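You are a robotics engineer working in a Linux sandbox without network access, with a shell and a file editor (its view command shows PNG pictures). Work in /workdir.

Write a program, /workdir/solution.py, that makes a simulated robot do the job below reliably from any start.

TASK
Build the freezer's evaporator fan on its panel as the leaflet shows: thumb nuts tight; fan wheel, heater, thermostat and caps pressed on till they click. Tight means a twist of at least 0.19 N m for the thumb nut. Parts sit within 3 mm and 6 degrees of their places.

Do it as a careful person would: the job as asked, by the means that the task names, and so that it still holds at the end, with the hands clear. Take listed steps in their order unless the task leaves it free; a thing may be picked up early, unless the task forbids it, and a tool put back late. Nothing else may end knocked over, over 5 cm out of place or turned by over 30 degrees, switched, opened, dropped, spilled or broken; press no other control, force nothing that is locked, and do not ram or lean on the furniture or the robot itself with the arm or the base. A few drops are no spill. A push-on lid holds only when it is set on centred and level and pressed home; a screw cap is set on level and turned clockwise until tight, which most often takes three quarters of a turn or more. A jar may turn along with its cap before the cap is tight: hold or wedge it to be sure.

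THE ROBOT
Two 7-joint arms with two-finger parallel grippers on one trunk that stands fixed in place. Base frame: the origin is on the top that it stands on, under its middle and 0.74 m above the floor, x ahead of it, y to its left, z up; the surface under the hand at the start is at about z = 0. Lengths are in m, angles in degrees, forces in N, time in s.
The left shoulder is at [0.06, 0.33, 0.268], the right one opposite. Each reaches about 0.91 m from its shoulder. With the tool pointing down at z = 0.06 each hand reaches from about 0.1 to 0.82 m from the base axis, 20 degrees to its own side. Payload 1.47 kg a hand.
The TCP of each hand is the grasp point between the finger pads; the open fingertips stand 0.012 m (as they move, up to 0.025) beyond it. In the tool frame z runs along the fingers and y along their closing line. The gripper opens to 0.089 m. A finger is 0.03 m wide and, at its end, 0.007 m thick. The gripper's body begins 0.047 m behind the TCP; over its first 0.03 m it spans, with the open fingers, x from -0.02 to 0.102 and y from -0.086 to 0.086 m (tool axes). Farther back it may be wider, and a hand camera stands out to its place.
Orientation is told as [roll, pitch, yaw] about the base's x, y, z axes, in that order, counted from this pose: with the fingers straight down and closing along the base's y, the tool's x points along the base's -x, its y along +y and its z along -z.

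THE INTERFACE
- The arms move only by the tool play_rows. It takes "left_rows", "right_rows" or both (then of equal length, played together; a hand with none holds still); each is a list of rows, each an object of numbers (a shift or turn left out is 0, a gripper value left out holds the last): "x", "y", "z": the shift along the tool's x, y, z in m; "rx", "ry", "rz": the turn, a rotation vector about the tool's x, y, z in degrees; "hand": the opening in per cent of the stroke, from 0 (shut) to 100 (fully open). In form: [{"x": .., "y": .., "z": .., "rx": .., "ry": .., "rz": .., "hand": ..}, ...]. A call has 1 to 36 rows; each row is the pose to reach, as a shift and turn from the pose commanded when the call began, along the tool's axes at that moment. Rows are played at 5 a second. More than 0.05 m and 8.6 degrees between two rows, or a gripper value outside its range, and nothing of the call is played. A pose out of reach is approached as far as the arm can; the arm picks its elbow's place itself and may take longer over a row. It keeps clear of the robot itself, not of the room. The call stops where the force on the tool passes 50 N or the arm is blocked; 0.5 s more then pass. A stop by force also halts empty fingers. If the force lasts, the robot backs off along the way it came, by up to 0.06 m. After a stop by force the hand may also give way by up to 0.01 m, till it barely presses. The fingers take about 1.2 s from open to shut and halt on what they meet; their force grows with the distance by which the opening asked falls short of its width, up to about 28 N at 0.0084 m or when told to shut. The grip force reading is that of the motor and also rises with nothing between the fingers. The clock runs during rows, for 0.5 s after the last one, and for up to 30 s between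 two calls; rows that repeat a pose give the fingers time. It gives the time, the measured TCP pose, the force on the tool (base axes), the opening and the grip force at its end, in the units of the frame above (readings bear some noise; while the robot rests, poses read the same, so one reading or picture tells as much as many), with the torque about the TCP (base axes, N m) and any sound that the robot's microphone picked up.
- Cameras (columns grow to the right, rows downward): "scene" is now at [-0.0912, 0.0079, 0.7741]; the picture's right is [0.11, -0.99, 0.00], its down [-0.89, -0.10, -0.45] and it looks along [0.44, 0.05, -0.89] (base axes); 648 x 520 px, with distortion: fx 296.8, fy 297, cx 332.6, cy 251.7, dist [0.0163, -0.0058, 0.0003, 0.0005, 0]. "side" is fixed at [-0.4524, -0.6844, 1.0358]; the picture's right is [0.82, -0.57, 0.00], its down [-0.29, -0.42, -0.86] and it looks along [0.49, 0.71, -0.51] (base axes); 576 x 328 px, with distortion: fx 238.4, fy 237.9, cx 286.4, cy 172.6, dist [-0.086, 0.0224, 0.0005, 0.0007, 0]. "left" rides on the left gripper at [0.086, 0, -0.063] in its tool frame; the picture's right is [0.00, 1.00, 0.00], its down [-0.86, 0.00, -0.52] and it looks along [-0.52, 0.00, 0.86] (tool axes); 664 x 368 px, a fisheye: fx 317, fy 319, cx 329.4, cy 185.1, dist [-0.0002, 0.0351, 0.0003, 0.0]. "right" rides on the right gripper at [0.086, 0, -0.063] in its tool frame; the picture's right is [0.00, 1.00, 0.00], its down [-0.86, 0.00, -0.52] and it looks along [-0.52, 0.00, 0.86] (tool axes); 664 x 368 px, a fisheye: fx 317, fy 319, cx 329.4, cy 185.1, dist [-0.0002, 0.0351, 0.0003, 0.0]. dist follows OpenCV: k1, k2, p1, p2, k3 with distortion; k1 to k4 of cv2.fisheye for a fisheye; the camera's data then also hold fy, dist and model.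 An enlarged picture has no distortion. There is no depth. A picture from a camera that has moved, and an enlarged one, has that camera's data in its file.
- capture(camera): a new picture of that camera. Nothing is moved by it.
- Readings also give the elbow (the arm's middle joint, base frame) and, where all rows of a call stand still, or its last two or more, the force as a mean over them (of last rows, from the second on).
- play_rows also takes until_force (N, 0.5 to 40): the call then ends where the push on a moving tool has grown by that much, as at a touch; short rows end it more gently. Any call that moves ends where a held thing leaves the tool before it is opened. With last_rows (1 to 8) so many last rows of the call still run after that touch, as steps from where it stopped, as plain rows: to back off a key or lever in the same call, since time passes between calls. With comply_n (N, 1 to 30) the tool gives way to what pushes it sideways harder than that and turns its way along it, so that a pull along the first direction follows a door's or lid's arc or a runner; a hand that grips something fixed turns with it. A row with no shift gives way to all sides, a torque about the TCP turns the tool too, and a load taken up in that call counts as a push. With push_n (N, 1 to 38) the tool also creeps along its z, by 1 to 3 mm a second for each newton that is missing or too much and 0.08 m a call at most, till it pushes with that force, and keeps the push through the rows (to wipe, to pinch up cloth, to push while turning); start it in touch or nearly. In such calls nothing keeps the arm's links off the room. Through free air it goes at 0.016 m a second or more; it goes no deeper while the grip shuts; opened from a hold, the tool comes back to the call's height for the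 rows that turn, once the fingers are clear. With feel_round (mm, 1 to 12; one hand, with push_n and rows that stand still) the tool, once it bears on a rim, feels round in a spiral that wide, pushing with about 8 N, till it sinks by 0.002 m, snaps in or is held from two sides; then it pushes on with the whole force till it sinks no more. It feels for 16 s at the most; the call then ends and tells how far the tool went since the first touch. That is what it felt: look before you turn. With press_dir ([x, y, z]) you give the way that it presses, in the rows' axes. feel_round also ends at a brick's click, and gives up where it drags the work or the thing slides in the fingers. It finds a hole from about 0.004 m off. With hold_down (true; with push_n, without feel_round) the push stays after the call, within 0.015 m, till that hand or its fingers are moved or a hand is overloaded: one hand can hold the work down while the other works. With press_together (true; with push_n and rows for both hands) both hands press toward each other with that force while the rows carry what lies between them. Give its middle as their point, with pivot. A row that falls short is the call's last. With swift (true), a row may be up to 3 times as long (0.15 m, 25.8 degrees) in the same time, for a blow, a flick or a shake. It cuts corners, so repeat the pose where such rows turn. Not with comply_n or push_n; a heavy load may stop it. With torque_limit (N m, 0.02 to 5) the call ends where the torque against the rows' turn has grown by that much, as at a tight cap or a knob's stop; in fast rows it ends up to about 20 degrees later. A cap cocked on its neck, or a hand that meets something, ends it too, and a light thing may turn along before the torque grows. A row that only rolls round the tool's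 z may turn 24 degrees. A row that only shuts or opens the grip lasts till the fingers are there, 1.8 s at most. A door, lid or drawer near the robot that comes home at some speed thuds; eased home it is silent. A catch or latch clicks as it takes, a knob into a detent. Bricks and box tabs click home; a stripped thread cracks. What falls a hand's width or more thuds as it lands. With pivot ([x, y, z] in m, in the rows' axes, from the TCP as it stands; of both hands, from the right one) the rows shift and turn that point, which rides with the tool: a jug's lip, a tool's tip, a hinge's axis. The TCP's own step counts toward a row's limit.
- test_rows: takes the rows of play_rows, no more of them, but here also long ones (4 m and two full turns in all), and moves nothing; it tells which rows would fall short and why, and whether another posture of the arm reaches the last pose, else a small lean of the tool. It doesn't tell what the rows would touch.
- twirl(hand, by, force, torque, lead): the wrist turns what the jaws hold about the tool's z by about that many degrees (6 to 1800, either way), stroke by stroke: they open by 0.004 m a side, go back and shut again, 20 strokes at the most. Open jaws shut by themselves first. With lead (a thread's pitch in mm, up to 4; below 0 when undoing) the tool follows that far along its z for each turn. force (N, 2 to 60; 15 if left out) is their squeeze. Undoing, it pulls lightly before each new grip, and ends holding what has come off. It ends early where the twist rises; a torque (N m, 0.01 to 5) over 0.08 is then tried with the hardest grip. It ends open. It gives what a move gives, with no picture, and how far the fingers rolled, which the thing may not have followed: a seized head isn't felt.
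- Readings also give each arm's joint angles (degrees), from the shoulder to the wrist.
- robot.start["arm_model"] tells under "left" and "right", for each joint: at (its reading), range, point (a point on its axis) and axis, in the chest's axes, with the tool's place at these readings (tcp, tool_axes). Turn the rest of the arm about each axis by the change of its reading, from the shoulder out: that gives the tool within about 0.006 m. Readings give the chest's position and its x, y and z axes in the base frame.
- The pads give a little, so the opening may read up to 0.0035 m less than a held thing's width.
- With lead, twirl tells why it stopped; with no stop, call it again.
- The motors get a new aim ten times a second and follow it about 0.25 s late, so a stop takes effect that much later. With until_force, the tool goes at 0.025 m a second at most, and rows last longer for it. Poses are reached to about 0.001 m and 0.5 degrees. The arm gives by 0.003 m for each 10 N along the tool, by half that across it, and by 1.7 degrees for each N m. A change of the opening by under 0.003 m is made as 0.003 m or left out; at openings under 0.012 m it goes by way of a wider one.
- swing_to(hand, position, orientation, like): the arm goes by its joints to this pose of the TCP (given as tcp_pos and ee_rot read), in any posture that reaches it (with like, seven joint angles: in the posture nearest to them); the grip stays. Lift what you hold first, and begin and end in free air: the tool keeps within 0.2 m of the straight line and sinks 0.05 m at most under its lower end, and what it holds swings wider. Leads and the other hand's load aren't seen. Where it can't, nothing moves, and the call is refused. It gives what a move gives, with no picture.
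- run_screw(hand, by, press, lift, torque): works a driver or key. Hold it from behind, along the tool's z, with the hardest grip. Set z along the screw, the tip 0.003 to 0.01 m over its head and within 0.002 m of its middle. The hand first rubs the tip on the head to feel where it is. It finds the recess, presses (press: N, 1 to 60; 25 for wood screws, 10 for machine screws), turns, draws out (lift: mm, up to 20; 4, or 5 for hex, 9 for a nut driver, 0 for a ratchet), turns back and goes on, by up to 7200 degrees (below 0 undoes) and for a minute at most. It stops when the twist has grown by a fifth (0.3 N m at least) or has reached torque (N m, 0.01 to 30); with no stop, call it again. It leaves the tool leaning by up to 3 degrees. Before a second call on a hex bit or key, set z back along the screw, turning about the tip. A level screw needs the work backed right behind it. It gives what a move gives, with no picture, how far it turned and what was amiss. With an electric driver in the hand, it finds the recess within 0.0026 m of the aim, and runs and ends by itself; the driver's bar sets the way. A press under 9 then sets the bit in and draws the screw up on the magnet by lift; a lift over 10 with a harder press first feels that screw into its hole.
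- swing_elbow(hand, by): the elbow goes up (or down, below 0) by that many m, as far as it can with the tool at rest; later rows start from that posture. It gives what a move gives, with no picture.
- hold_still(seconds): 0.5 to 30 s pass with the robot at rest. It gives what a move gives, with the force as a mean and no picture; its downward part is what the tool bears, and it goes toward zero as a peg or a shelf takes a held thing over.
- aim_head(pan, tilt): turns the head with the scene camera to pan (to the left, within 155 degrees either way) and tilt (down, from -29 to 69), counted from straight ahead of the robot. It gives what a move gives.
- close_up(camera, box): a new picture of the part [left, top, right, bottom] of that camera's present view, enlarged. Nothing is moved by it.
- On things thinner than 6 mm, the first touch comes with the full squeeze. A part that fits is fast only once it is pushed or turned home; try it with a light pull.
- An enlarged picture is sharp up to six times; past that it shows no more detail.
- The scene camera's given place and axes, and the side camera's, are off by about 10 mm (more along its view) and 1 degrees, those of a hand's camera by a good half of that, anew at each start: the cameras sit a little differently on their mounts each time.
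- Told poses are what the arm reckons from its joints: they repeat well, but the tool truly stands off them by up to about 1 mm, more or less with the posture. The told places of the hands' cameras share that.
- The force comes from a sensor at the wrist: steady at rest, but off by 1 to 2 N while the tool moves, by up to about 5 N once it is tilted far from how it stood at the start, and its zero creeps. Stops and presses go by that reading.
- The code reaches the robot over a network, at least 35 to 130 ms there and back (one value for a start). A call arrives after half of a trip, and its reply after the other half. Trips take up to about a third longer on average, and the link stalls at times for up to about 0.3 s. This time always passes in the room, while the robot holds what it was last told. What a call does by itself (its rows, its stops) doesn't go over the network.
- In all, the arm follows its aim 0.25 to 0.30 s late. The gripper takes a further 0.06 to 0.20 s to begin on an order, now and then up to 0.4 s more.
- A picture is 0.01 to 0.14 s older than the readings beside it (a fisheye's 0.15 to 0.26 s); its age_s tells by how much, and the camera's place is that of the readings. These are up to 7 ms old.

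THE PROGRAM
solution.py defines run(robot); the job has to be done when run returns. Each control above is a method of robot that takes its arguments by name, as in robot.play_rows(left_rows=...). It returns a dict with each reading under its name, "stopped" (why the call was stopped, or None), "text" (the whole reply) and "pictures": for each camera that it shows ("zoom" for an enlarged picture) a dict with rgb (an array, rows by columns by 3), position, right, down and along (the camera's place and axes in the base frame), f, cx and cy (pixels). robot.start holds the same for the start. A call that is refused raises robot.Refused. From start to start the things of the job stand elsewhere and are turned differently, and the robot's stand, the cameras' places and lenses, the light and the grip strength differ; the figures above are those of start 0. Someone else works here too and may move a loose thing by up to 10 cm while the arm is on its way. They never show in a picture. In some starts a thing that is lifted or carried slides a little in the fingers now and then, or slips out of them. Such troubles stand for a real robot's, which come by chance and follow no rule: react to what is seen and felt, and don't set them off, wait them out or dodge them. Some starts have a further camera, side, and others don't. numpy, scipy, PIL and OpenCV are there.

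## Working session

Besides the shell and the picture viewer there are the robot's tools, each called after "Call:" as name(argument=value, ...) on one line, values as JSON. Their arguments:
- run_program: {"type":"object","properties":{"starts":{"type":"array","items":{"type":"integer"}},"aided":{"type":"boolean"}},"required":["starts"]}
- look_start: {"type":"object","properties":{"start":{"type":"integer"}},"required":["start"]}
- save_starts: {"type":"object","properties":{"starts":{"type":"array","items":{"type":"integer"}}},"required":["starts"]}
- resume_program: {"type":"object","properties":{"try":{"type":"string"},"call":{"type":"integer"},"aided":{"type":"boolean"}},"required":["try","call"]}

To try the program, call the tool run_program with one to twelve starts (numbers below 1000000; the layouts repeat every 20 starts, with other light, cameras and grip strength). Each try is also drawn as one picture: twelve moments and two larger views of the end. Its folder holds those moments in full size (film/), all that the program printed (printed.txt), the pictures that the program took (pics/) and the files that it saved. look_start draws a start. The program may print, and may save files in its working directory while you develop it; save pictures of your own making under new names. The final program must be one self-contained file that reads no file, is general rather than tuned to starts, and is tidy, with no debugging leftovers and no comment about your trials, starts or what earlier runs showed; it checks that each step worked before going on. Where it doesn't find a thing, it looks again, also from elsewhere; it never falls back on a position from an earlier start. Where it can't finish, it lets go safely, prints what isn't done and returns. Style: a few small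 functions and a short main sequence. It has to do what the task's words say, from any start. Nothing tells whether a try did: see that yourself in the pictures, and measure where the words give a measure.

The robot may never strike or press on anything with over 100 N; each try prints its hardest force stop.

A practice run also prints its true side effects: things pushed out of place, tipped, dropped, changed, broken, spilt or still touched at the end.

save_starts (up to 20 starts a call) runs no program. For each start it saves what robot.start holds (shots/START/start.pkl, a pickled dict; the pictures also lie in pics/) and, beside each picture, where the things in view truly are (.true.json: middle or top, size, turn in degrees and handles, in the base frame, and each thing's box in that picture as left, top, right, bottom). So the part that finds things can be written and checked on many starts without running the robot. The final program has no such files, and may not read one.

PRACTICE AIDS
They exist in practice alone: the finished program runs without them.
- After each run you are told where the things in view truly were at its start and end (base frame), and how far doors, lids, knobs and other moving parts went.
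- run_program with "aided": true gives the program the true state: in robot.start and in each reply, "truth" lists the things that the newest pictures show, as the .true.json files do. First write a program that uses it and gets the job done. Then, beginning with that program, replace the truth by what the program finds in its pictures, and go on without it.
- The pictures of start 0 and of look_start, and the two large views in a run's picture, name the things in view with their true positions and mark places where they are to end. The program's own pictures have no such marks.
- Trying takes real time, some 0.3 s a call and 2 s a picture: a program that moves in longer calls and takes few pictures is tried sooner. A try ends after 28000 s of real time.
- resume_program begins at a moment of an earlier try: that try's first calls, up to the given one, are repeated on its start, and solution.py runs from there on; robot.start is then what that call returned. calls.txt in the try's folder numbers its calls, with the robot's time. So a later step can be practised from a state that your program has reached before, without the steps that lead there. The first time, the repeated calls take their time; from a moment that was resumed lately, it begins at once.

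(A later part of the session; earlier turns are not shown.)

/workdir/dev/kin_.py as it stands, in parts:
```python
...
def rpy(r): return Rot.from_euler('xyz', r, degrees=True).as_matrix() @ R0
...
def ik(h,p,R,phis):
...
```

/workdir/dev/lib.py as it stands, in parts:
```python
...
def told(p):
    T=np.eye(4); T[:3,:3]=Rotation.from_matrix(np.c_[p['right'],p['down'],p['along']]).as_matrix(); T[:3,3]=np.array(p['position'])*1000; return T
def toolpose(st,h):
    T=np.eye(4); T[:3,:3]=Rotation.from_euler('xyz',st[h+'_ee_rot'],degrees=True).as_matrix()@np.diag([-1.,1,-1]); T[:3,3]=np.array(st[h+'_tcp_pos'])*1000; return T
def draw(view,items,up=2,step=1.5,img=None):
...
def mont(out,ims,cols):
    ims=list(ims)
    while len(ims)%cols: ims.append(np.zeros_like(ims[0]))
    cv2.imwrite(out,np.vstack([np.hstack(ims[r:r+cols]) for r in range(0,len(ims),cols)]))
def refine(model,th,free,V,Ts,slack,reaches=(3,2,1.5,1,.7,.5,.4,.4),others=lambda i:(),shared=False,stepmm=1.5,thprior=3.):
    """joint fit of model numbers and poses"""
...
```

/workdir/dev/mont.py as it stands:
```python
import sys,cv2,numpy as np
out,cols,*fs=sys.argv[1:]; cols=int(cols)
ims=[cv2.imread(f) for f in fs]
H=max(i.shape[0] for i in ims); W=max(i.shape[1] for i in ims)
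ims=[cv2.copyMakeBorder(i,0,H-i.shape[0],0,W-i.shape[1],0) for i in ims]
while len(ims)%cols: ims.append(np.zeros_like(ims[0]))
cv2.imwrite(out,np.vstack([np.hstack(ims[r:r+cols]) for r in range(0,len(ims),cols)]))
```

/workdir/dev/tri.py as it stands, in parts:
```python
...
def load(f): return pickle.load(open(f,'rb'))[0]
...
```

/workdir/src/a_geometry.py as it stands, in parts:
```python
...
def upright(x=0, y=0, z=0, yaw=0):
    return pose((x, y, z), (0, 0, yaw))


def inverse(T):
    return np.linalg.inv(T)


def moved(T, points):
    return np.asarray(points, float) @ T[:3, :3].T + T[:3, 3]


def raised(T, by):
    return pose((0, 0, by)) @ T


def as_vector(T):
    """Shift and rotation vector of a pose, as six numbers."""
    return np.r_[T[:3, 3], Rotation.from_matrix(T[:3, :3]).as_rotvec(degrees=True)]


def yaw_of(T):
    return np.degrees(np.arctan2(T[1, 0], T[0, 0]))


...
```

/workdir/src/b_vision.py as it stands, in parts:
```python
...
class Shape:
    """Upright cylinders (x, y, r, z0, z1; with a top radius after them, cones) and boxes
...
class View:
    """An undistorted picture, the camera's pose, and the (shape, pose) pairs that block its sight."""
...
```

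View /workdir/viz/a.png

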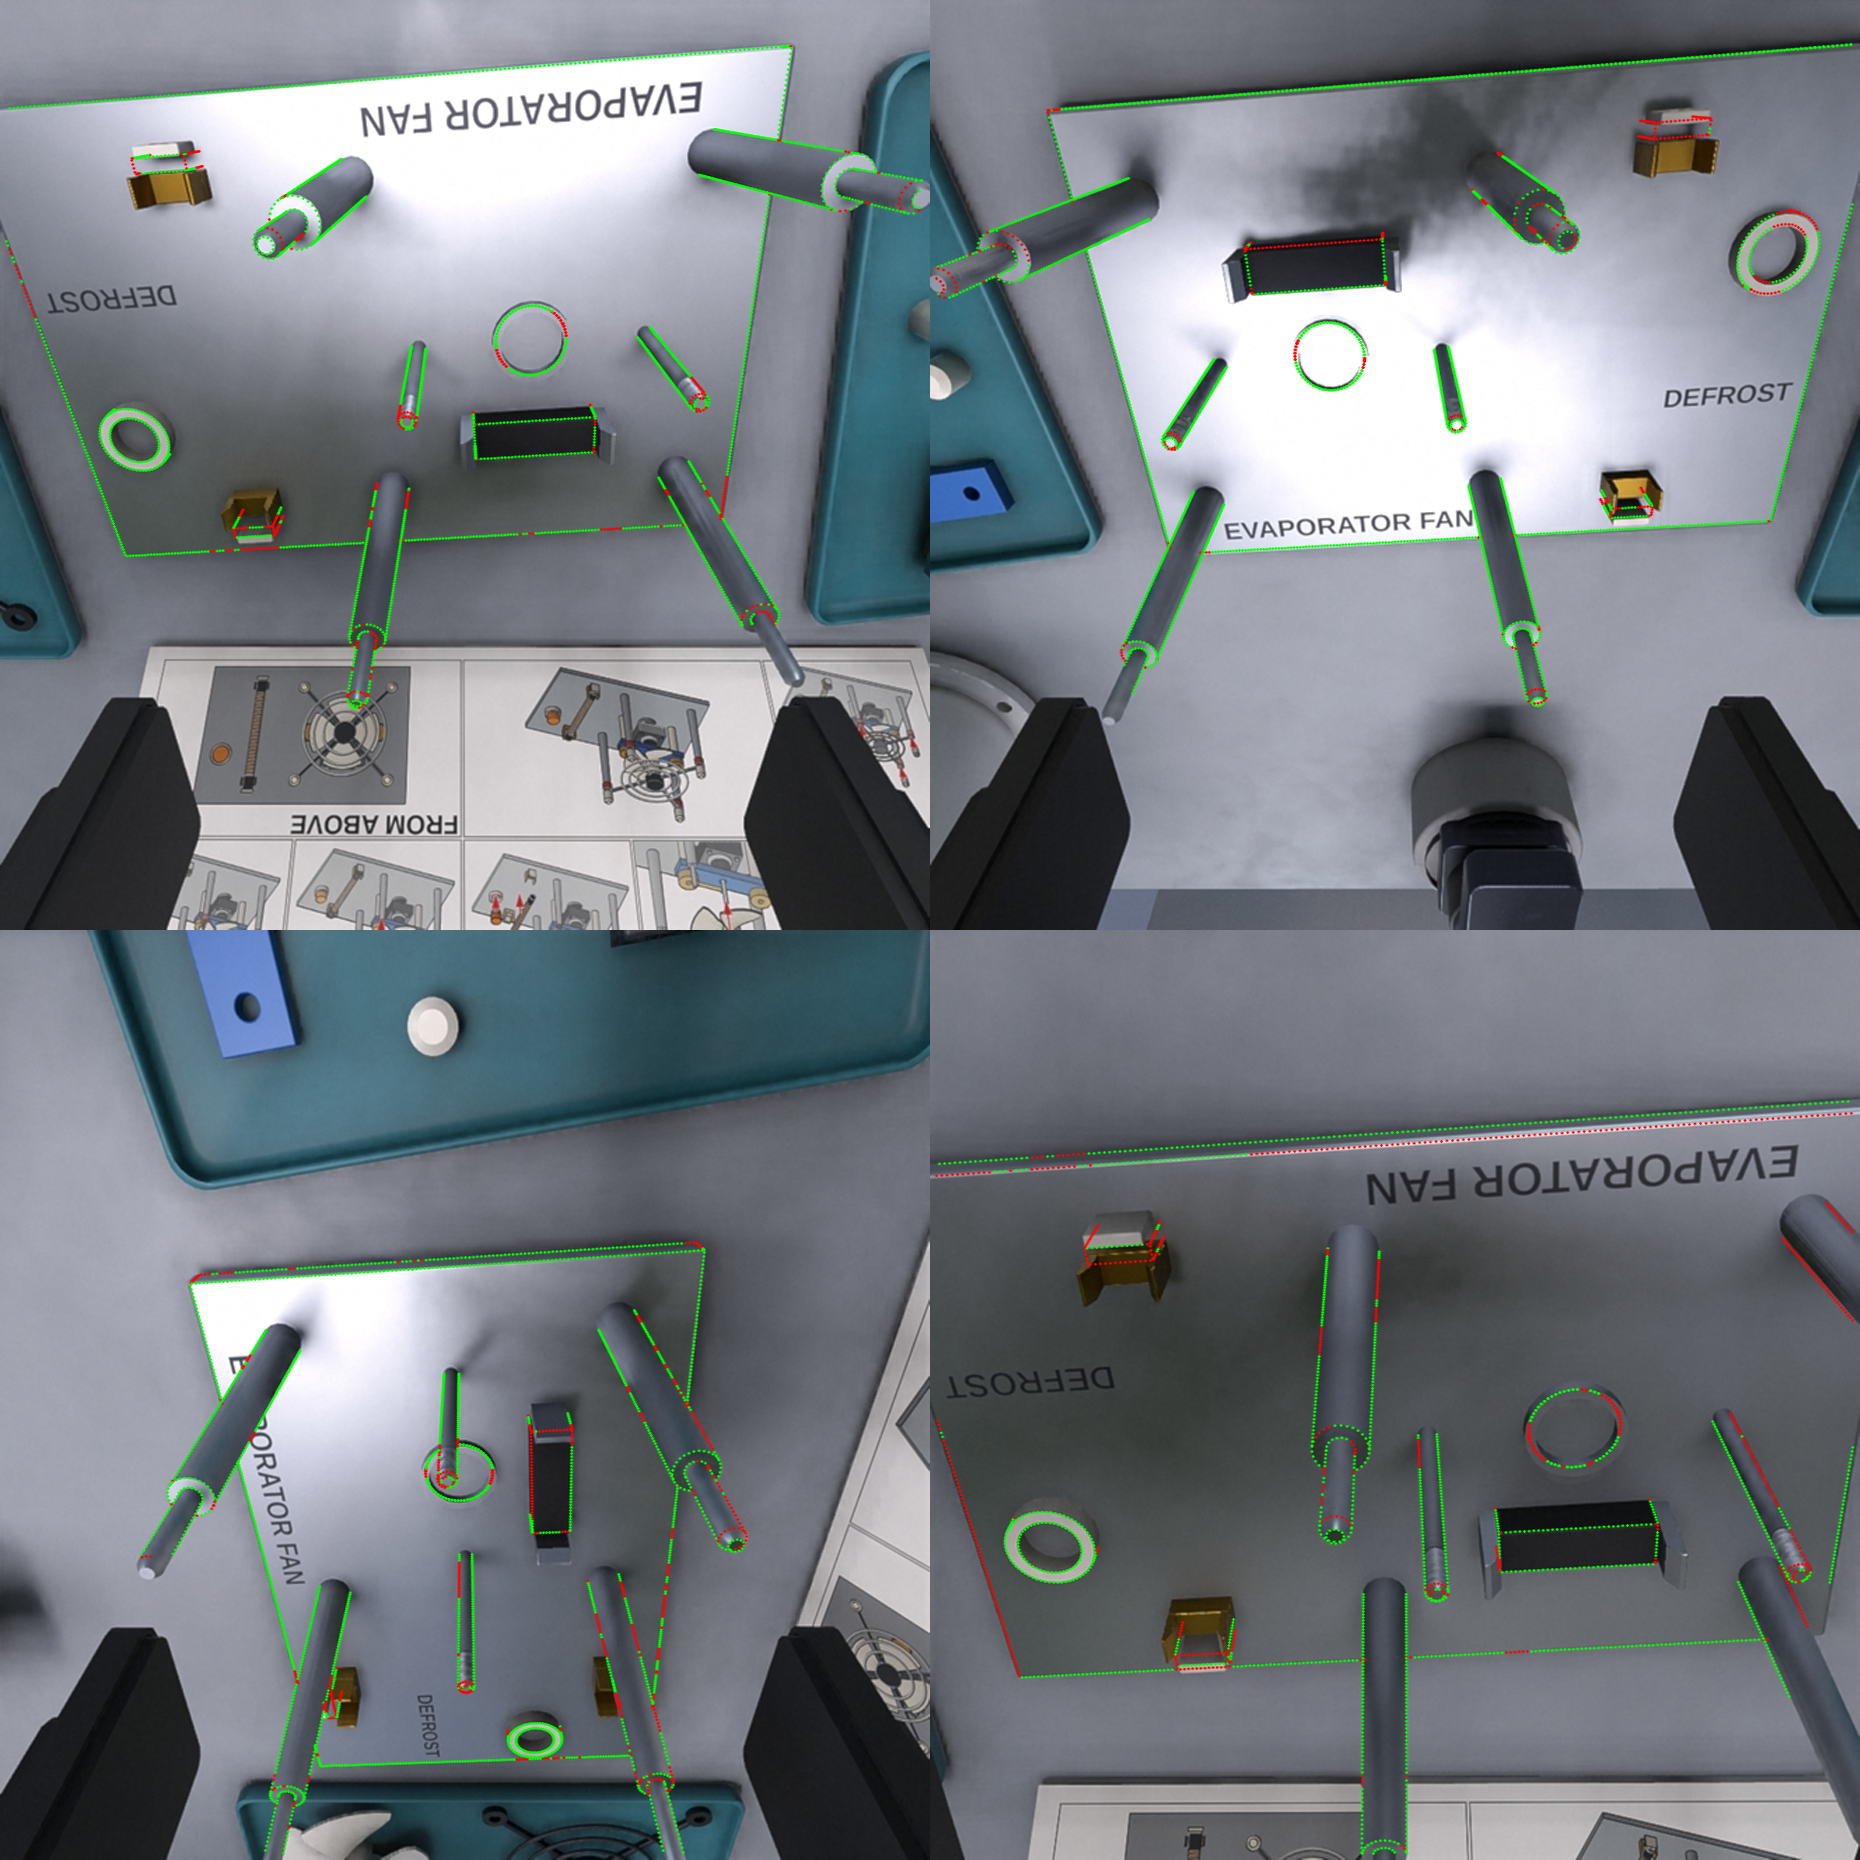

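```bash
cd /workdir; cat > dev/h0.py <<'EOF'
import time, pickle
FLIP = np.diag([-1.0, 1, -1, 1])
MOUNT = np.array([[0, -0.8562, -0.5166, 86], [1, 0, 0, 0], [0, -0.5166, 0.8562, -64], [0, 0, 0, 1]])
def down(x, y, z, yaw, pitch=0): return upright(x, y, z, yaw) @ pose(turn=(0, pitch, 0)) @ FLIP
class H:
    def __init__(s, robot, name, shared):
        s.r, s.n, s.sh = robot, name, shared; s.aim = s.pose
    @property
    def st(s): return s.sh['last']
    @property
    def pose(s):
        T = np.eye(4); T[:3, :3] = rpy(s.st[s.n+'_ee_rot']); T[:3, 3] = np.array(s.st[s.n+'_tcp_pos'])*1000; return T
    def swing(s, T, phi=0, quiet=False):
        c = [q for _, q in ik(s.n, T[:3, 3]/1000, T[:3, :3], [np.radians(phi)])]; c.sort(key=lambda q: abs(q[2]))
        if not c: print('no ik', T[:3,3], phi); return False
        e = Rotation.from_matrix((T @ FLIP)[:3, :3]).as_euler('xyz', degrees=True)
        try: s.sh['last'] = s.r.swing_to(hand=s.n, position=(T[:3, 3]/1000).tolist(), orientation=e.tolist(), like=c[0].tolist())
        except s.r.Refused as ex: print('refused', T[:3, 3], e, phi, str(ex)[:150]); return False
        s.aim = T
        if not quiet or s.st['stopped']: print('swing', T[:3, 3], e.round(), c[0].round(), s.st[s.n+'_joint angles'], s.st['stopped'])
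        return True
    def rows(s, T, gap=None, step=40, hold=1):
        v = as_vector(inverse(s.aim) @ T); n = int(max(np.linalg.norm(v[:3])/step, np.linalg.norm(v[3:])/8))+1
        rows = [dict(zip(('x', 'y', 'z', 'rx', 'ry', 'rz'), (v*[.001, .001, .001, 1, 1, 1]*min(k, n)/n).tolist())) for k in range(1, n+1+hold)]
        if gap is not None:
            for r in rows: r['hand'] = min(100, gap/0.889)
        return rows
    def move(s, T, gap=None, step=40, hold=1, **kw):
        s.sh['last'] = s.r.play_rows(**{s.n+'_rows': s.rows(T, gap, step, hold)}, **kw); s.aim = T
        if s.st['stopped']: print('stopped', s.st['stopped']); s.aim = s.pose
    def look(s, tag, target, size):
        time.sleep(0.3)
        p = moved(inverse(s.pose @ MOUNT), target); r = np.hypot(*p[:2]); th = np.arctan2(r, p[2])
        c = np.array([329.4, 185.1]) + 318*th*p[:2]/max(r, 1e-6); h = np.clip(318*size/2/np.linalg.norm(p), 40, 184)
        c = np.clip(c, h, np.array([664, 368])-h)
        pic = s.r.close_up(camera=s.n, box=[int(v) for v in np.r_[c-h, c+h]])['pictures']['zoom']
        cv2.imwrite(f'{tag}.png', pic['rgb'][..., ::-1])
        pickle.dump((pic, {**{k: v for k, v in s.st.items() if k != 'pictures'}, 'aim': s.aim}), open(f'{tag}.pkl', 'wb'))
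    def view(s, tag, target, dist, yaw, pitch, size):
        T = down(0, 0, 0, yaw, pitch); T[:3, 3] = np.array(target) - moved(T @ MOUNT, (0, 0, dist))
        if s.swing(T, quiet=True): s.look(tag, np.array(target), size)
def hands(robot):
    sh = {'last': robot.start}; return H(robot, 'left', sh), H(robot, 'right', sh)
EOF
cat > dev/mk.sh <<'EOF'
cat src/a_geometry.py dev/kin_.py dev/h0.py $1 > solution.py
EOF
cat > dev/e1.py <<'EOF'
def run(robot):
    np.set_printoptions(precision=2, suppress=True, linewidth=200)
    L, R = hands(robot); P = upright(294, 31, 0, -86.5)
    L.swing(down(330, 360, 300, 180))
    c = moved(P, (-55, 0, 60))
    T = down(*moved(P, (-55, 0, 200)), -90); R.swing(T); R.look('m0', c, 220)
    for k, (d, step) in enumerate((((0, 0, 0), 40), ((0.5, 0, 0), 40), ((1.5, 0, 0), 40), ((1.5, -1, 0), 40), ((0, 0, -20), 10), ((0, 0, 30), 40), ((0, 0, -20), 40), ((0, 0, -20), 40), ((20, 20, 0), 40), ((0, 0, 0), 5))):
        R.move(pose(d) @ T, step=step); R.look(f'm{k+1}', c, 220); print(d, as_vector(R.pose @ inverse(R.aim))[3:], R.pose[:3, 3]-R.aim[:3, 3], R.st['right_contact_force'])
    R.move(down(*T[:3, 3], -90), gap=0)
    for k, (yaw, pitch) in enumerate(((-86.5, -25), (-176.5, -25), (93.5, 0), (3.5, 0))):
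        R.move(raised(R.aim, 260-R.aim[2, 3]))
        R.view(f'clip{k}', moved(P, (72, -65, 20)), 290, yaw, pitch, 60); R.look(f'clipb{k}', moved(P, (72, 65, 20)), 60)
        R.look(f'ring{k}', moved(P, (-55, 20, 20)), 100)
    R.move(raised(R.aim, 260-R.aim[2, 3]), gap=89)
    for k, (yaw, pitch, dist) in enumerate(((180, 0, 230), (-90, -20, 250), (90, 10, 230))):
        for n, t, s in (('guard', (376, -240, 10), 200), ('heat', (365, -375, 10), 180)):
            R.view(f'{n}{k}', t, dist, yaw, pitch, s)
            if n == 'heat': R.look(f'therm{k}', (335, -342, 10), 60); R.look(f'grom{k}', (251, -379, 10), 60)
            else: R.look(f'wheel{k}', (220, -214, 20), 120)
    for k, (yaw, pitch, dist) in enumerate(((180, 0, 260), (-90, -25, 260), (90, -25, 260), (20, 15, 260), (180, -30, 260))):
        L.view(f'motor{k}', (367, 298, 45), dist, yaw, pitch, 130)
        L.look(f'spacer{k}', (379, 390, 30), 90); L.look(f'bush{k}', (296, 358, 10), 100); L.look(f'strap{k}', (221, 301, 10), 140); L.look(f'nut{k}', (255, 422, 10), 60)
EOF
sh dev/mk.sh dev/e1.py
```

```text
(no output)
```

Call:
run_program(starts=[3])

```text
start 3: the program ran to its end; ended at 99 s after 96 calls; force stops 0; side effects: fan leaflet is still touched; picture: runs/006_start3/film.png
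truly, at the start (base frame, m): fan panel middle [0.294, 0.031, 0.073], turned -87.0 degrees; motor bush middle [0.312, 0.434, 0.011], turned -81.0 degrees; motor bush middle [0.321, 0.377, 0.011], turned -81.0 degrees; fan motor middle [0.367, 0.298, 0.053], turned -81.0 degrees; long spacer middle [0.371, 0.445, 0.032], turned -81.0 degrees; long spacer middle [0.379, 0.39, 0.032], turned -81.0 degrees; motor strap middle [0.221, 0.301, 0.009], turned -81.0 degrees; fan guard middle [0.376, -0.24, 0.012], turned -90.0 degrees; red grommet middle [0.251, -0.379, 0.01], turned -62.0 degrees; red grommet middle [0.238, -0.332, 0.01], turned -115.0 degrees; red grommet middle [0.221, -0.298, 0.01], turned -90.0 degrees; red grommet middle [0.184, -0.296, 0.01], turned 157.0 degrees; thumb nut middle [0.255, 0.422, 0.011], turned -81.0 degrees; thumb nut middle [0.2, 0.414, 0.011], turned -81.0 degrees; evaporator fan wheel middle [0.22, -0.214, 0.019], turned -90.0 degrees; push cap middle [0.271, 0.339, 0.014], turned -81.0 degrees
truly, at the end (base frame, m): fan panel middle [0.294, 0.031, 0.073], turned -87.0 degrees; motor bush middle [0.312, 0.434, 0.011], turned -81.0 degrees; motor bush middle [0.321, 0.377, 0.011], turned -81.0 degrees; fan motor middle [0.367, 0.298, 0.053], turned -81.0 degrees; long spacer middle [0.371, 0.445, 0.032], turned -81.0 degrees; long spacer middle [0.379, 0.39, 0.032], turned -81.0 degrees; motor strap middle [0.221, 0.301, 0.009], turned -81.0 degrees; fan guard middle [0.376, -0.24, 0.012], turned -90.0 degrees; red grommet middle [0.251, -0.379, 0.01], turned -62.0 degrees; red grommet middle [0.238, -0.332, 0.01], turned -115.0 degrees; red grommet middle [0.221, -0.298, 0.01], turned -90.0 degrees; red grommet middle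 [0.184, -0.296, 0.01], turned 157.0 degrees; thumb nut middle [0.255, 0.422, 0.011], turned -81.0 degrees; thumb nut middle [0.2, 0.414, 0.011], turned -81.0 degrees; evaporator fan wheel middle [0.22, -0.214, 0.019], turned -90.0 degrees; push cap middle [0.271, 0.339, 0.014], turned -81.0 degrees
swing [330. 360. 300.] [  0.   0. 180.] [ -6. -41.   0. 140.   0.  81.  -6.] [-6.0, -41.3, -0.3, 140.1, -0.1, 81.4, -6.1] None
swing [290.64  85.9  200.  ] [  0.   0. -90.] [ 61.   3.   0. 118.  -0.  59. -29.] [45.7, 2.8, 15.5, 118.5, -0.8, 58.8, -28.3] None
(0, 0, 0) [ 0.1  0.  -0. ] [ 0.26 -0.2   0.3 ] [0.4, -0.1, 0.0]
(0.5, 0, 0) [ 0.1  0.  -0. ] [-0.24 -0.2   0.3 ] [0.2, -0.1, -0.1]
(1.5, 0, 0) [ 0.1  0.  -0. ] [-0.14  0.2   0.4 ] [0.2, -0.1, -0.2]
(1.5, -1, 0) [ 0.1  0.  -0. ] [-0.04 -0.2   0.3 ] [0.1, -0.1, 0.1]
(0, 0, -20) [0.1 0.  0.1] [-0.04 -0.3  -0.6 ] [0.1, 0.0, 0.2]
(0, 0, 30) [ 0.1  0.  -0. ] [-0.04 -0.2   0.4 ] [-0.1, 0.1, -0.3]
(0, 0, -20) [0.1 0.  0.1] [-0.64  0.2  -0.5 ] [0.1, -0.1, 0.1]
(0, 0, -20) [ 0.1  0.  -0. ] [-0.54  0.1  -0.2 ] [0.1, -0.1, 0.1]
(20, 20, 0) [ 0.1  0.  -0. ] [ 0.36 -0.1   0.  ] [0.0, -0.1, -0.1]
(0, 0, 0) [ 0.1  0.  -0. ] [-0.04 -0.1  -0.1 ] [-0.1, 0.1, -0.3]
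```

```bash
cd /workdir/runs/006_start3; python3 ../../dev/mont.py ../../viz/a.png 3 clip0.png clip1.png clipb3.png ring0.png ring1.png ring3.png; python3 ../../dev/mont.py ../../viz/b.png 3 motor1.png motor2.png motor3.png motor4.png bush1.png nut1.png
```

```text
(no output)
```

View /workdir/viz/a.png

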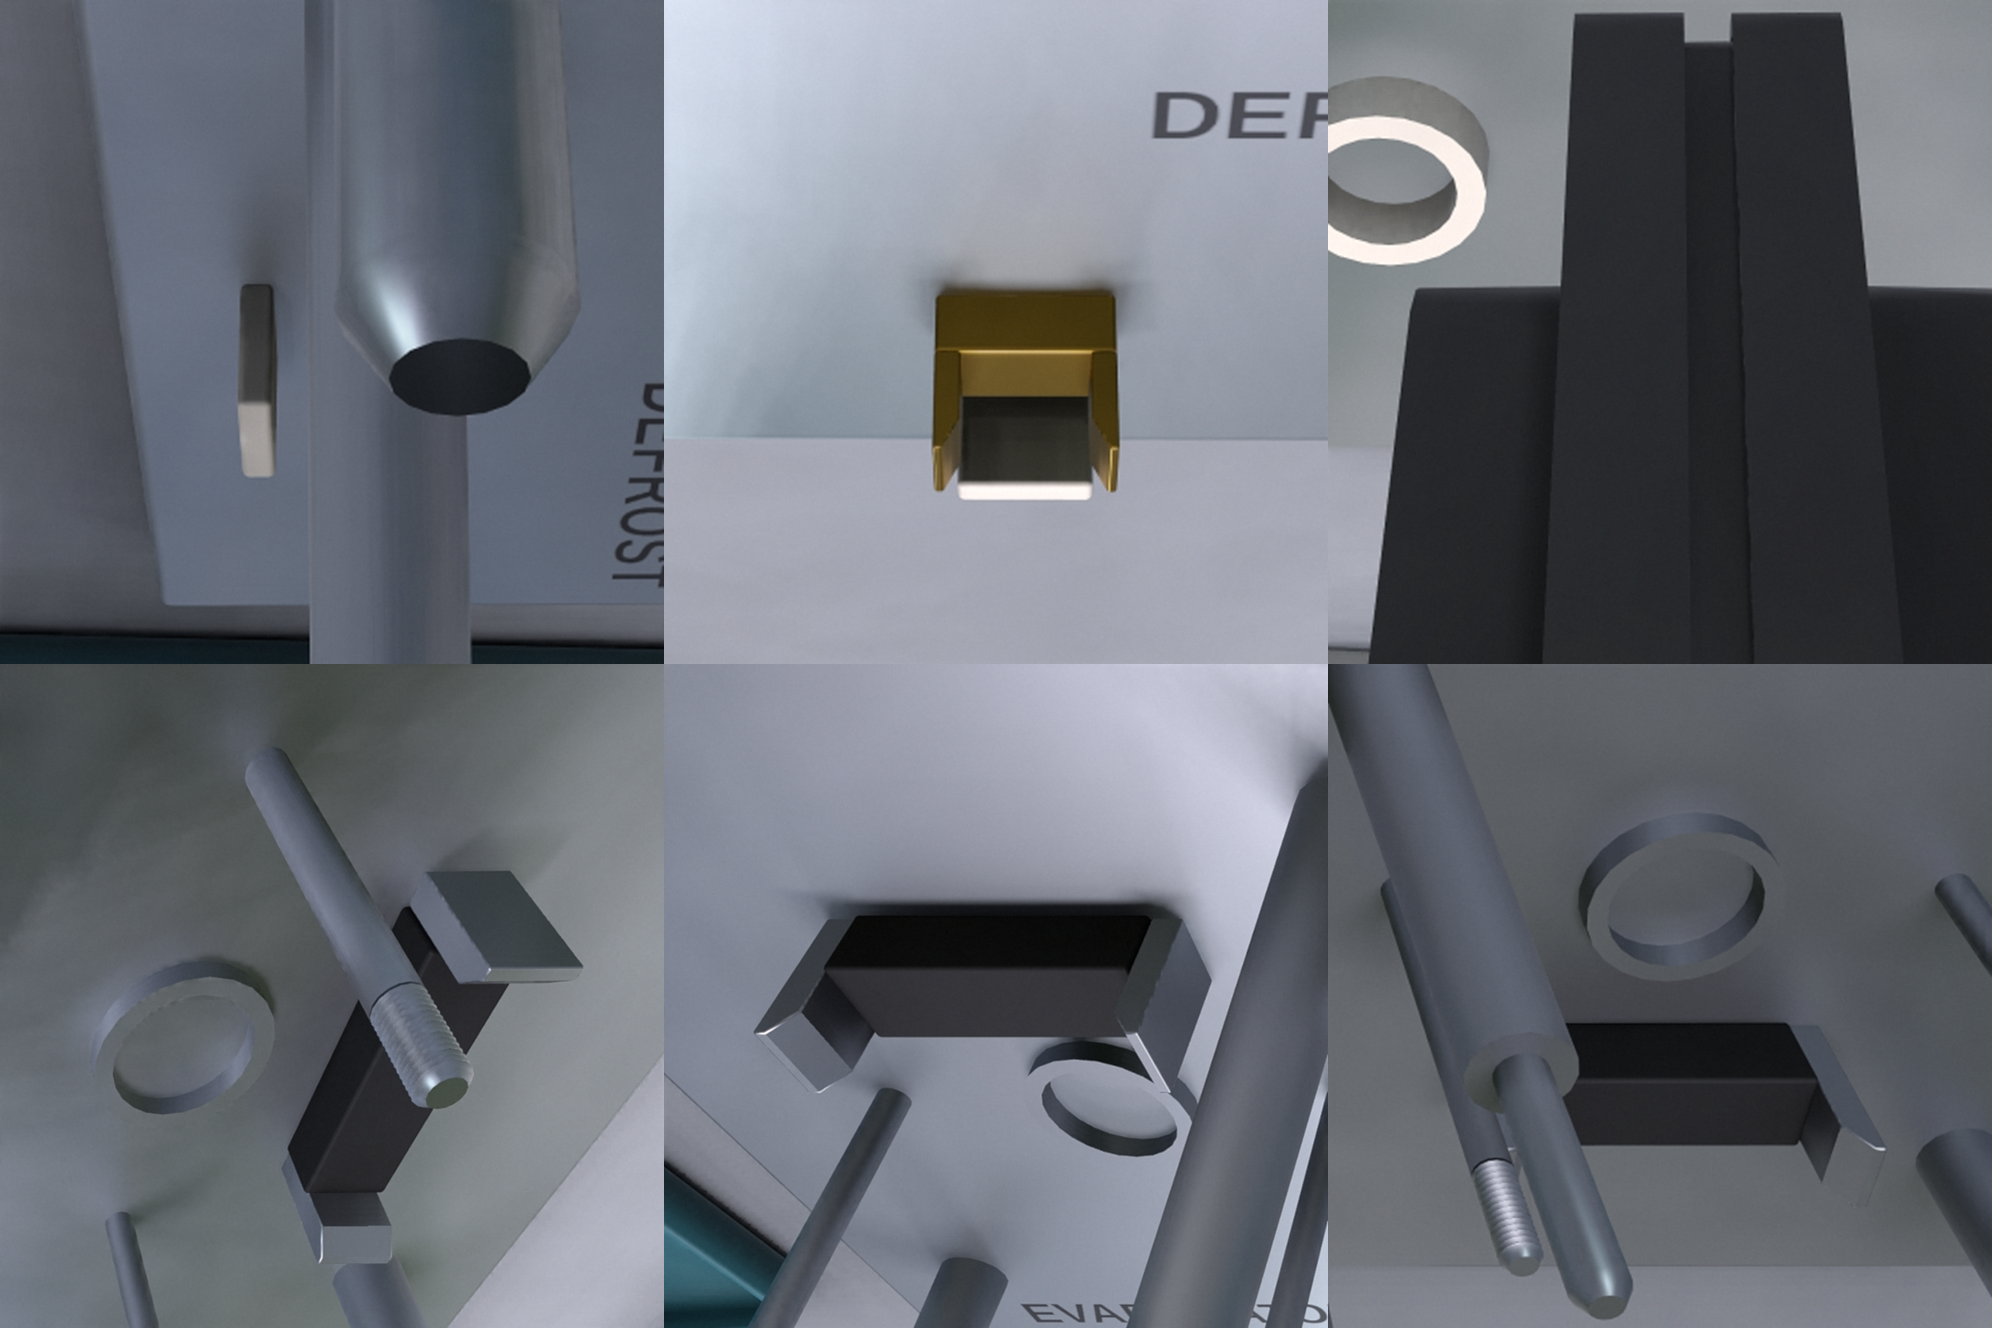

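View /workdir/viz/b.png

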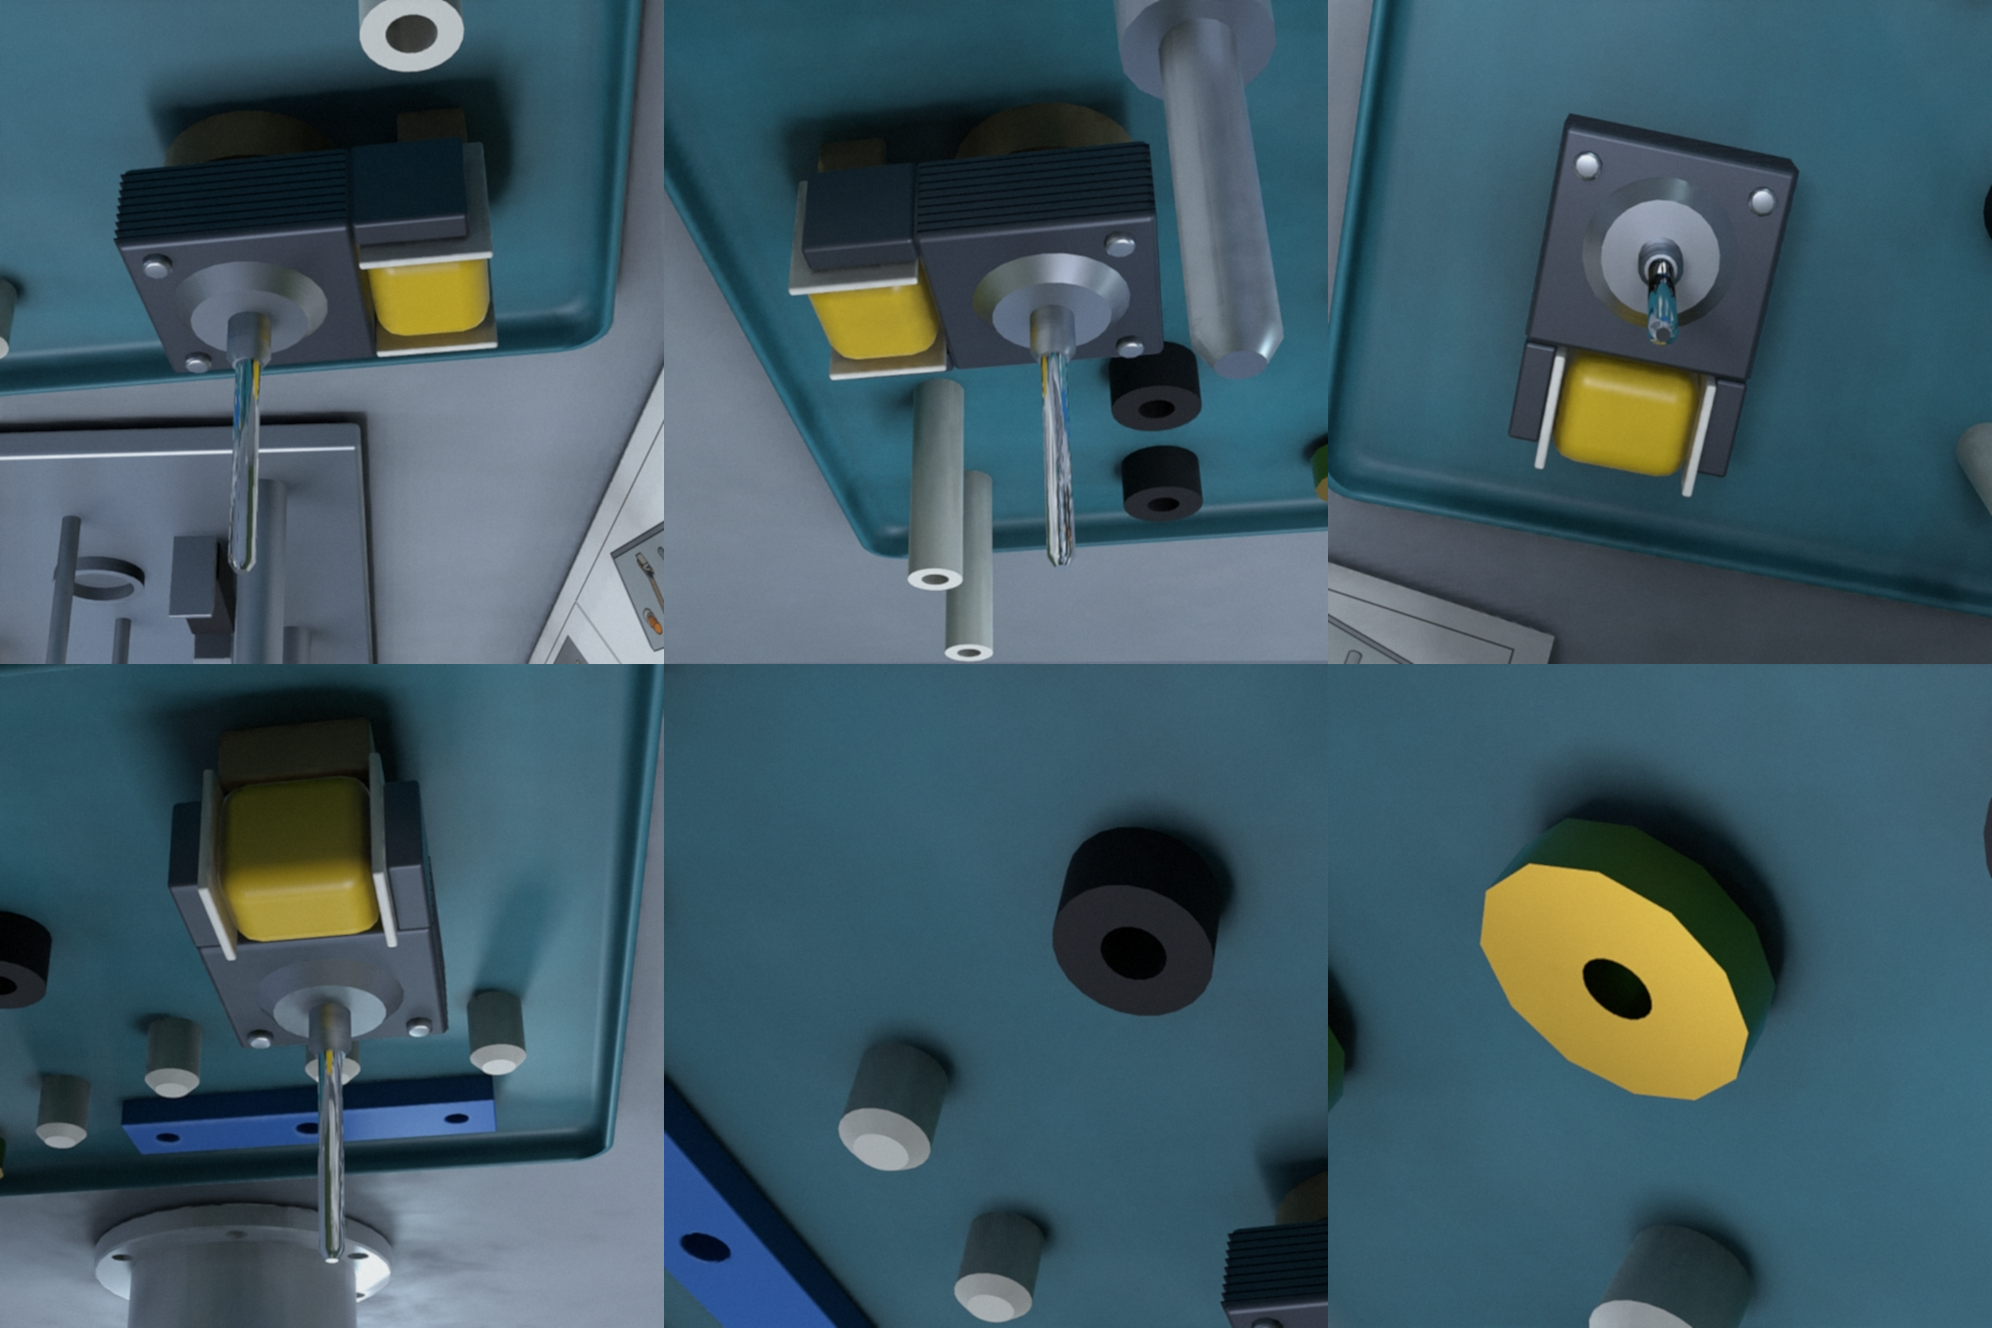

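```bash
cd /workdir; cat > dev/fitpanel.py <<'EOF'
exec(open('/workdir/dev/lib.py').read())
from scipy.optimize import least_squares
th=dict(L=144.3,L0=144.3,W=94.3,H=10,cx=-55,px=64,pr=7.4,pr1=6,psh=116,pin=3,pin1=142,tipr=1.7,tip=145,sx=46,sr=3,s1=86.5,s2=88,sr2=1.85,ri=12.7,ro=15.5,rz=15,
 kx=116.4,ky=30,ki=10.3,ko=14.5,kz=19,rx=25.2,ry0=30,ry1=46,rz1=24.3,hx=71.7,hw=7,hy0=76,hy1=79,hz=27.7,H2=9.9,cw=10.5,cy0=60,cy1=69,cz=17,gx=30.5,gy0=31,gy1=45,gz=38,ct=30)
def model(t):
    g=type('g',(),t); pil=[(g.cx+a*g.px,b*g.px) for a in(-1,1) for b in(-1,1)]; st=[(g.cx+a*g.sx,0) for a in(-1,1)]
    lines=[]
    for a in(-1,1):
        x=g.cx+a*g.gx; lines+=[((x,g.gy0,g.H),(x,g.gy0,g.gz)),((x,g.gy1,g.H),(x,g.gy1,g.gz)),((x,g.gy0,g.gz),(x,g.gy1,g.gz)),((x,g.gy0,g.H),(x,g.gy1,g.H))]
        for b in(-1,1):
            x=g.hx+a*g.cw; y0,y1=b*g.cy0,b*g.cy1; lines+=[((x,y0,g.cz),(x,y0,g.ct)),((x,y1,g.cz),(x,y1,g.ct)),((x,y0,g.ct),(x,y1,g.ct))]
    return Shape(cylinders=[(*p,g.pr,g.H,g.psh,g.pr1) for p in pil]+[(*p,g.pin,g.psh,g.pin1) for p in pil]+[(*p,g.sr,g.H,g.s1) for p in st]+[(g.cx,0,g.ro,g.H,g.rz),(g.kx,g.ky,g.ko,g.H,g.kz)],
      boxes=[(-g.L0,g.L,-g.W,g.W,0,g.H2),(g.cx-g.rx,g.cx+g.rx,g.ry0,g.ry1,g.H,g.rz1),(g.hx-g.hw,g.hx+g.hw,g.hy0,g.hy1,g.H,g.hz),(g.hx-g.hw,g.hx+g.hw,-g.hy1,-g.hy0,g.H,g.hz),
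       (g.hx-g.cw,g.hx+g.cw,g.cy0,g.cy1,g.H,g.cz),(g.hx-g.cw,g.hx+g.cw,-g.cy1,-g.cy0,g.H,g.cz)],lines=lines,
      circles=[(g.cx,0,g.ri,g.rz),(g.kx,g.ky,g.ki,g.kz)]+[(*p,g.tipr,g.tip) for p in pil]+[(*p,g.sr2,g.s2) for p in st],
      bulk=[(g.cx+25.5,g.cx+30.5,31,45,10,33),(g.cx-30.5,g.cx-25.5,31,45,10,33)])
def fing(s,h):
    g=s[h+'_finger_gap']*500; return [(Shape(bulk=[(-17,17,g-1,g+10,-60,27 if g<30 else 14),(-17,17,-g-10,1-g,-60,27 if g<30 else 14),(-17,17,g,g+30,-60,-5),(-17,17,-g-30,-g,-60,-5)]),toolpose(s,h))]
def calib(tolds,Ts):
    def res(v):
        X=pose(v[:3],v[3:6]); P=upright(v[6],v[7],0,v[8])
        return np.concatenate([as_vector(inverse(P@pose((-30,0,60)))@C@X@inverse(C)@T@pose((-30,0,60)))/[.4,.4,.4,.1,.1,.1] for C,T in zip(tolds,Ts)])
    r=least_squares(res,np.r_[np.zeros(6),Ts[0][:2,3],yaw_of(Ts[0])],loss='soft_l1'); print('X',r.x); print(res(r.x).reshape(-1,6)*[.4,.4,.4,.1,.1,.1]); return pose(r.x[:3],r.x[3:6]),upright(*r.x[6:8],0,r.x[8])
if __name__=='__main__':
    files=[f'runs/005_start3/c{i}.pkl' for i in range(11)]+[f'runs/004_start3/{n}.pkl' for n in 'p0_z0 p1_z0 p2_z0 p3_z0'.split()]
    D=[pickle.load(open(f,'rb')) for f in files]
    _,Ts=pickle.load(open('dev/th.pkl','rb')); Ts=Ts[:12]+[Ts[14]]+Ts[17:]
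    X,P=calib([told(p) for p,s in D],Ts)
    files+=[f'runs/006_start3/{n}.pkl' for n in 'clip1 clip2 clip3 clipb0 clipb1 clipb2 ring0 ring1 ring2 ring3 m0'.split()]
    D=[pickle.load(open(f,'rb')) for f in files]
    V=[View(p,told(p)@X,fing(s,'right')) for p,s in D]
    free=[k for k in th if k not in('cx','px','tip','H2')]
    th,Ts=refine(model,th,free,V,[P]*len(V),[.7,.7,.7,.1,.1,.1],reaches=(2,2,1.5,1.5,1,1,.7,.5,.4,.3,.3),stepmm=1)
    X,P=calib([told(p) for p,s in D[:15]],[told(p)@inverse(v.camera)@T for (p,s),v,T in zip(D[:15],V,Ts)])
    pickle.dump((th,X,P),open('dev/th2.pkl','wb'))
    mont('viz/a.png',[draw(V[i],[(model(th),Ts[i])],1,step=.7) for i in (15,17,18,22,23,25)],3)
    for k in range(11):
        p,s=pickle.load(open(f'runs/006_start3/m{k}.pkl','rb')); v=View(p,told(p)@X,fing(s,'right'))
        f=fit([v],model(th),P,[2,2,2,.3,.3,.3],1.5); tip=moved(inverse(s['aim']@np.array([[0, -0.8562, -0.5166, 86], [1, 0, 0, 0], [0, -0.5166, 0.8562, -64], [0, 0, 0, 1]])),s['aim'][:3,3])
        true=P@inverse(f.pose)@told(p)
        print(k,'vision-aim',moved(true,tip)-s['aim'][:3,3],'cam-aim',moved(told(p),tip)-s['aim'][:3,3],'tcp-aim',toolpose(s,'right')[:3,3]-s['aim'][:3,3],as_vector(inverse(P)@f.pose)[3:],round(f.share,2))
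EOF
python3 dev/fitpanel.py
```

```text
X [ -1.21  -3.52   1.76   0.24  -0.38   0.25 294.01  32.19 -86.57]
[[-0.28  0.29  0.35  0.03 -0.08  0.09]
 [-0.18  0.09 -0.3   0.23  0.05  0.02]
 [ 0.02  0.25 -0.23  0.36  0.08  0.12]
 [ 0.39  0.02  0.76  0.53 -0.01 -0.  ]
 [ 0.49 -0.16  0.3   0.33 -0.21  0.13]
 [ 0.35  0.52  0.08  0.52 -0.2   0.04]
 [-0.02 -0.07  0.5   0.25  0.08 -0.07]
 [-0.11 -0.11 -0.48  0.19  0.16 -0.09]
 [ 0.01 -1.03  0.77  0.17 -0.03 -0.03]
 [ 0.15 -1.07 -0.43 -0.    0.04 -0.01]
 [-0.31 -0.45 -0.48  0.38  0.02  0.09]
 [ 0.56 -1.2  -0.93 -0.17 -0.04 -0.05]
 [-0.39  0.67 -0.41  0.22  0.05  0.02]
 [ 0.09  0.5   0.19  0.2   0.17 -0.08]
 [-1.21  0.26  0.76 -0.04  0.54 -0.32]]
L=144.07(0.03), L0=143.65(0.02), W=94.29(0.01), H=10.78(0.03), pr=7.40(0.01), pr1=5.94(0.01), psh=115.18(0.05), pin=2.97(0.01), pin1=142.31(0.08), tipr=1.64(0.03), sx=46.03(0.01), sr=2.98(0.01), s1=85.98(0.07), s2=87.34(0.06), sr2=1.87(0.03), ri=12.61(0.02), ro=15.94(0.01), rz=15.62(0.03), kx=116.22(0.03), ky=30.03(0.02), ki=10.33(0.02), ko=14.52(0.02), kz=18.49(0.04), rx=25.29(0.03), ry0=30.15(0.02), ry1=45.92(0.02), rz1=24.08(0.04), hx=72.08(0.02), hw=7.85(0.02), hy0=76.46(0.02), hy1=80.01(0.02), hz=27.15(0.03), cw=10.40(0.01), cy0=61.19(0.02), cy1=71.15(0.02), cz=11.52(0.05), gx=30.97(0.02), gy0=31.20(0.03), gy1=44.85(0.03), gz=38.52(0.05), ct=30.98(0.06)
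hits [0.82 0.83 0.81 0.77 0.79 0.79 0.78 0.82 0.74 0.86 0.79 0.79 0.79 0.82 0.78 0.57 0.69 0.54 0.66 0.6  0.55 0.82 0.87 0.89 0.85 0.81]
X [ -1.26  -3.78   2.43   0.26  -0.37   0.26 293.94  32.16 -86.57]
[[-0.36  0.46  0.15  0.08  0.02  0.08]
 [-0.14  0.19 -0.34  0.23  0.03  0.02]
 [ 0.06  0.2  -0.28  0.26  0.04  0.12]
 [ 0.38 -0.15  0.67  0.37 -0.01 -0.05]
 [ 0.33 -0.2   0.06  0.25 -0.12  0.09]
 [ 0.22  0.58  0.04  0.46 -0.15  0.03]
 [ 0.01 -0.03  0.37  0.2   0.04 -0.06]
 [-0.03 -0.02 -0.55  0.15  0.08 -0.07]
 [-0.01 -0.56  0.42  0.12 -0.04  0.01]
 [ 0.1  -0.89 -0.45 -0.01 -0.02 -0.03]
 [-0.27 -0.26 -0.14  0.33  0.04  0.09]
 [ 0.47 -1.48 -0.15 -0.04  0.01 -0.06]
 [-0.45  0.06  0.18  0.2  -0.03  0.06]
 [ 0.16  0.6  -0.1   0.22  0.09 -0.06]
 [-1.02  0.44  0.7   0.18  0.06 -0.29]]
0 vision-aim [0.14 0.94 0.72] cam-aim [-0.38  0.89  0.58] tcp-aim [-0.04 -0.1   0.2 ] [0.23 0.04 0.03] 0.8
1 vision-aim [0.23 0.92 0.75] cam-aim [-0.35  0.88  0.59] tcp-aim [ 0.26 -0.2   0.3 ] [0.24 0.02 0.03] 0.81
2 vision-aim [-0.27  0.92  0.75] cam-aim [-0.85  0.88  0.59] tcp-aim [-0.24 -0.2   0.3 ] [0.24 0.02 0.03] 0.81
3 vision-aim [-0.27  0.92  0.77] cam-aim [-0.66  0.79  0.67] tcp-aim [-0.14  0.2   0.4 ] [0.21 0.03 0.03] 0.81
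4 vision-aim [-0.26  0.95  0.65] cam-aim [-1.08  0.89  0.58] tcp-aim [-0.04 -0.2   0.3 ] [0.21 0.04 0.01] 0.8
5 vision-aim [ 0.    0.39 -0.2 ] cam-aim [-0.65  0.3  -0.13] tcp-aim [-0.04 -0.3  -0.6 ] [0.24 0.05 0.03] 0.81
6 vision-aim [0.11 0.71 0.54] cam-aim [-0.63  0.68  0.39] tcp-aim [-0.04 -0.2   0.4 ] [0.25 0.03 0.02] 0.82
7 vision-aim [-0.49  1.09 -0.04] cam-aim [-1.13  0.88 -0.  ] tcp-aim [-0.64  0.2  -0.5 ] [0.25 0.03 0.03] 0.82
8 vision-aim [-0.42  1.05  0.08] cam-aim [-1.03  0.88  0.1 ] tcp-aim [-0.54  0.1  -0.2 ] [0.25 0.02 0.03] 0.83
9 vision-aim [0.15 0.52 0.27] cam-aim [-0.45  0.61  0.05] tcp-aim [ 0.36 -0.1   0.  ] [0.23 0.02 0.04] 0.79
10 vision-aim [-0.04  0.76  0.26] cam-aim [-0.53  0.78  0.19] tcp-aim [-0.04 -0.1  -0.1 ] [0.23 0.02 0.04] 0.79
```

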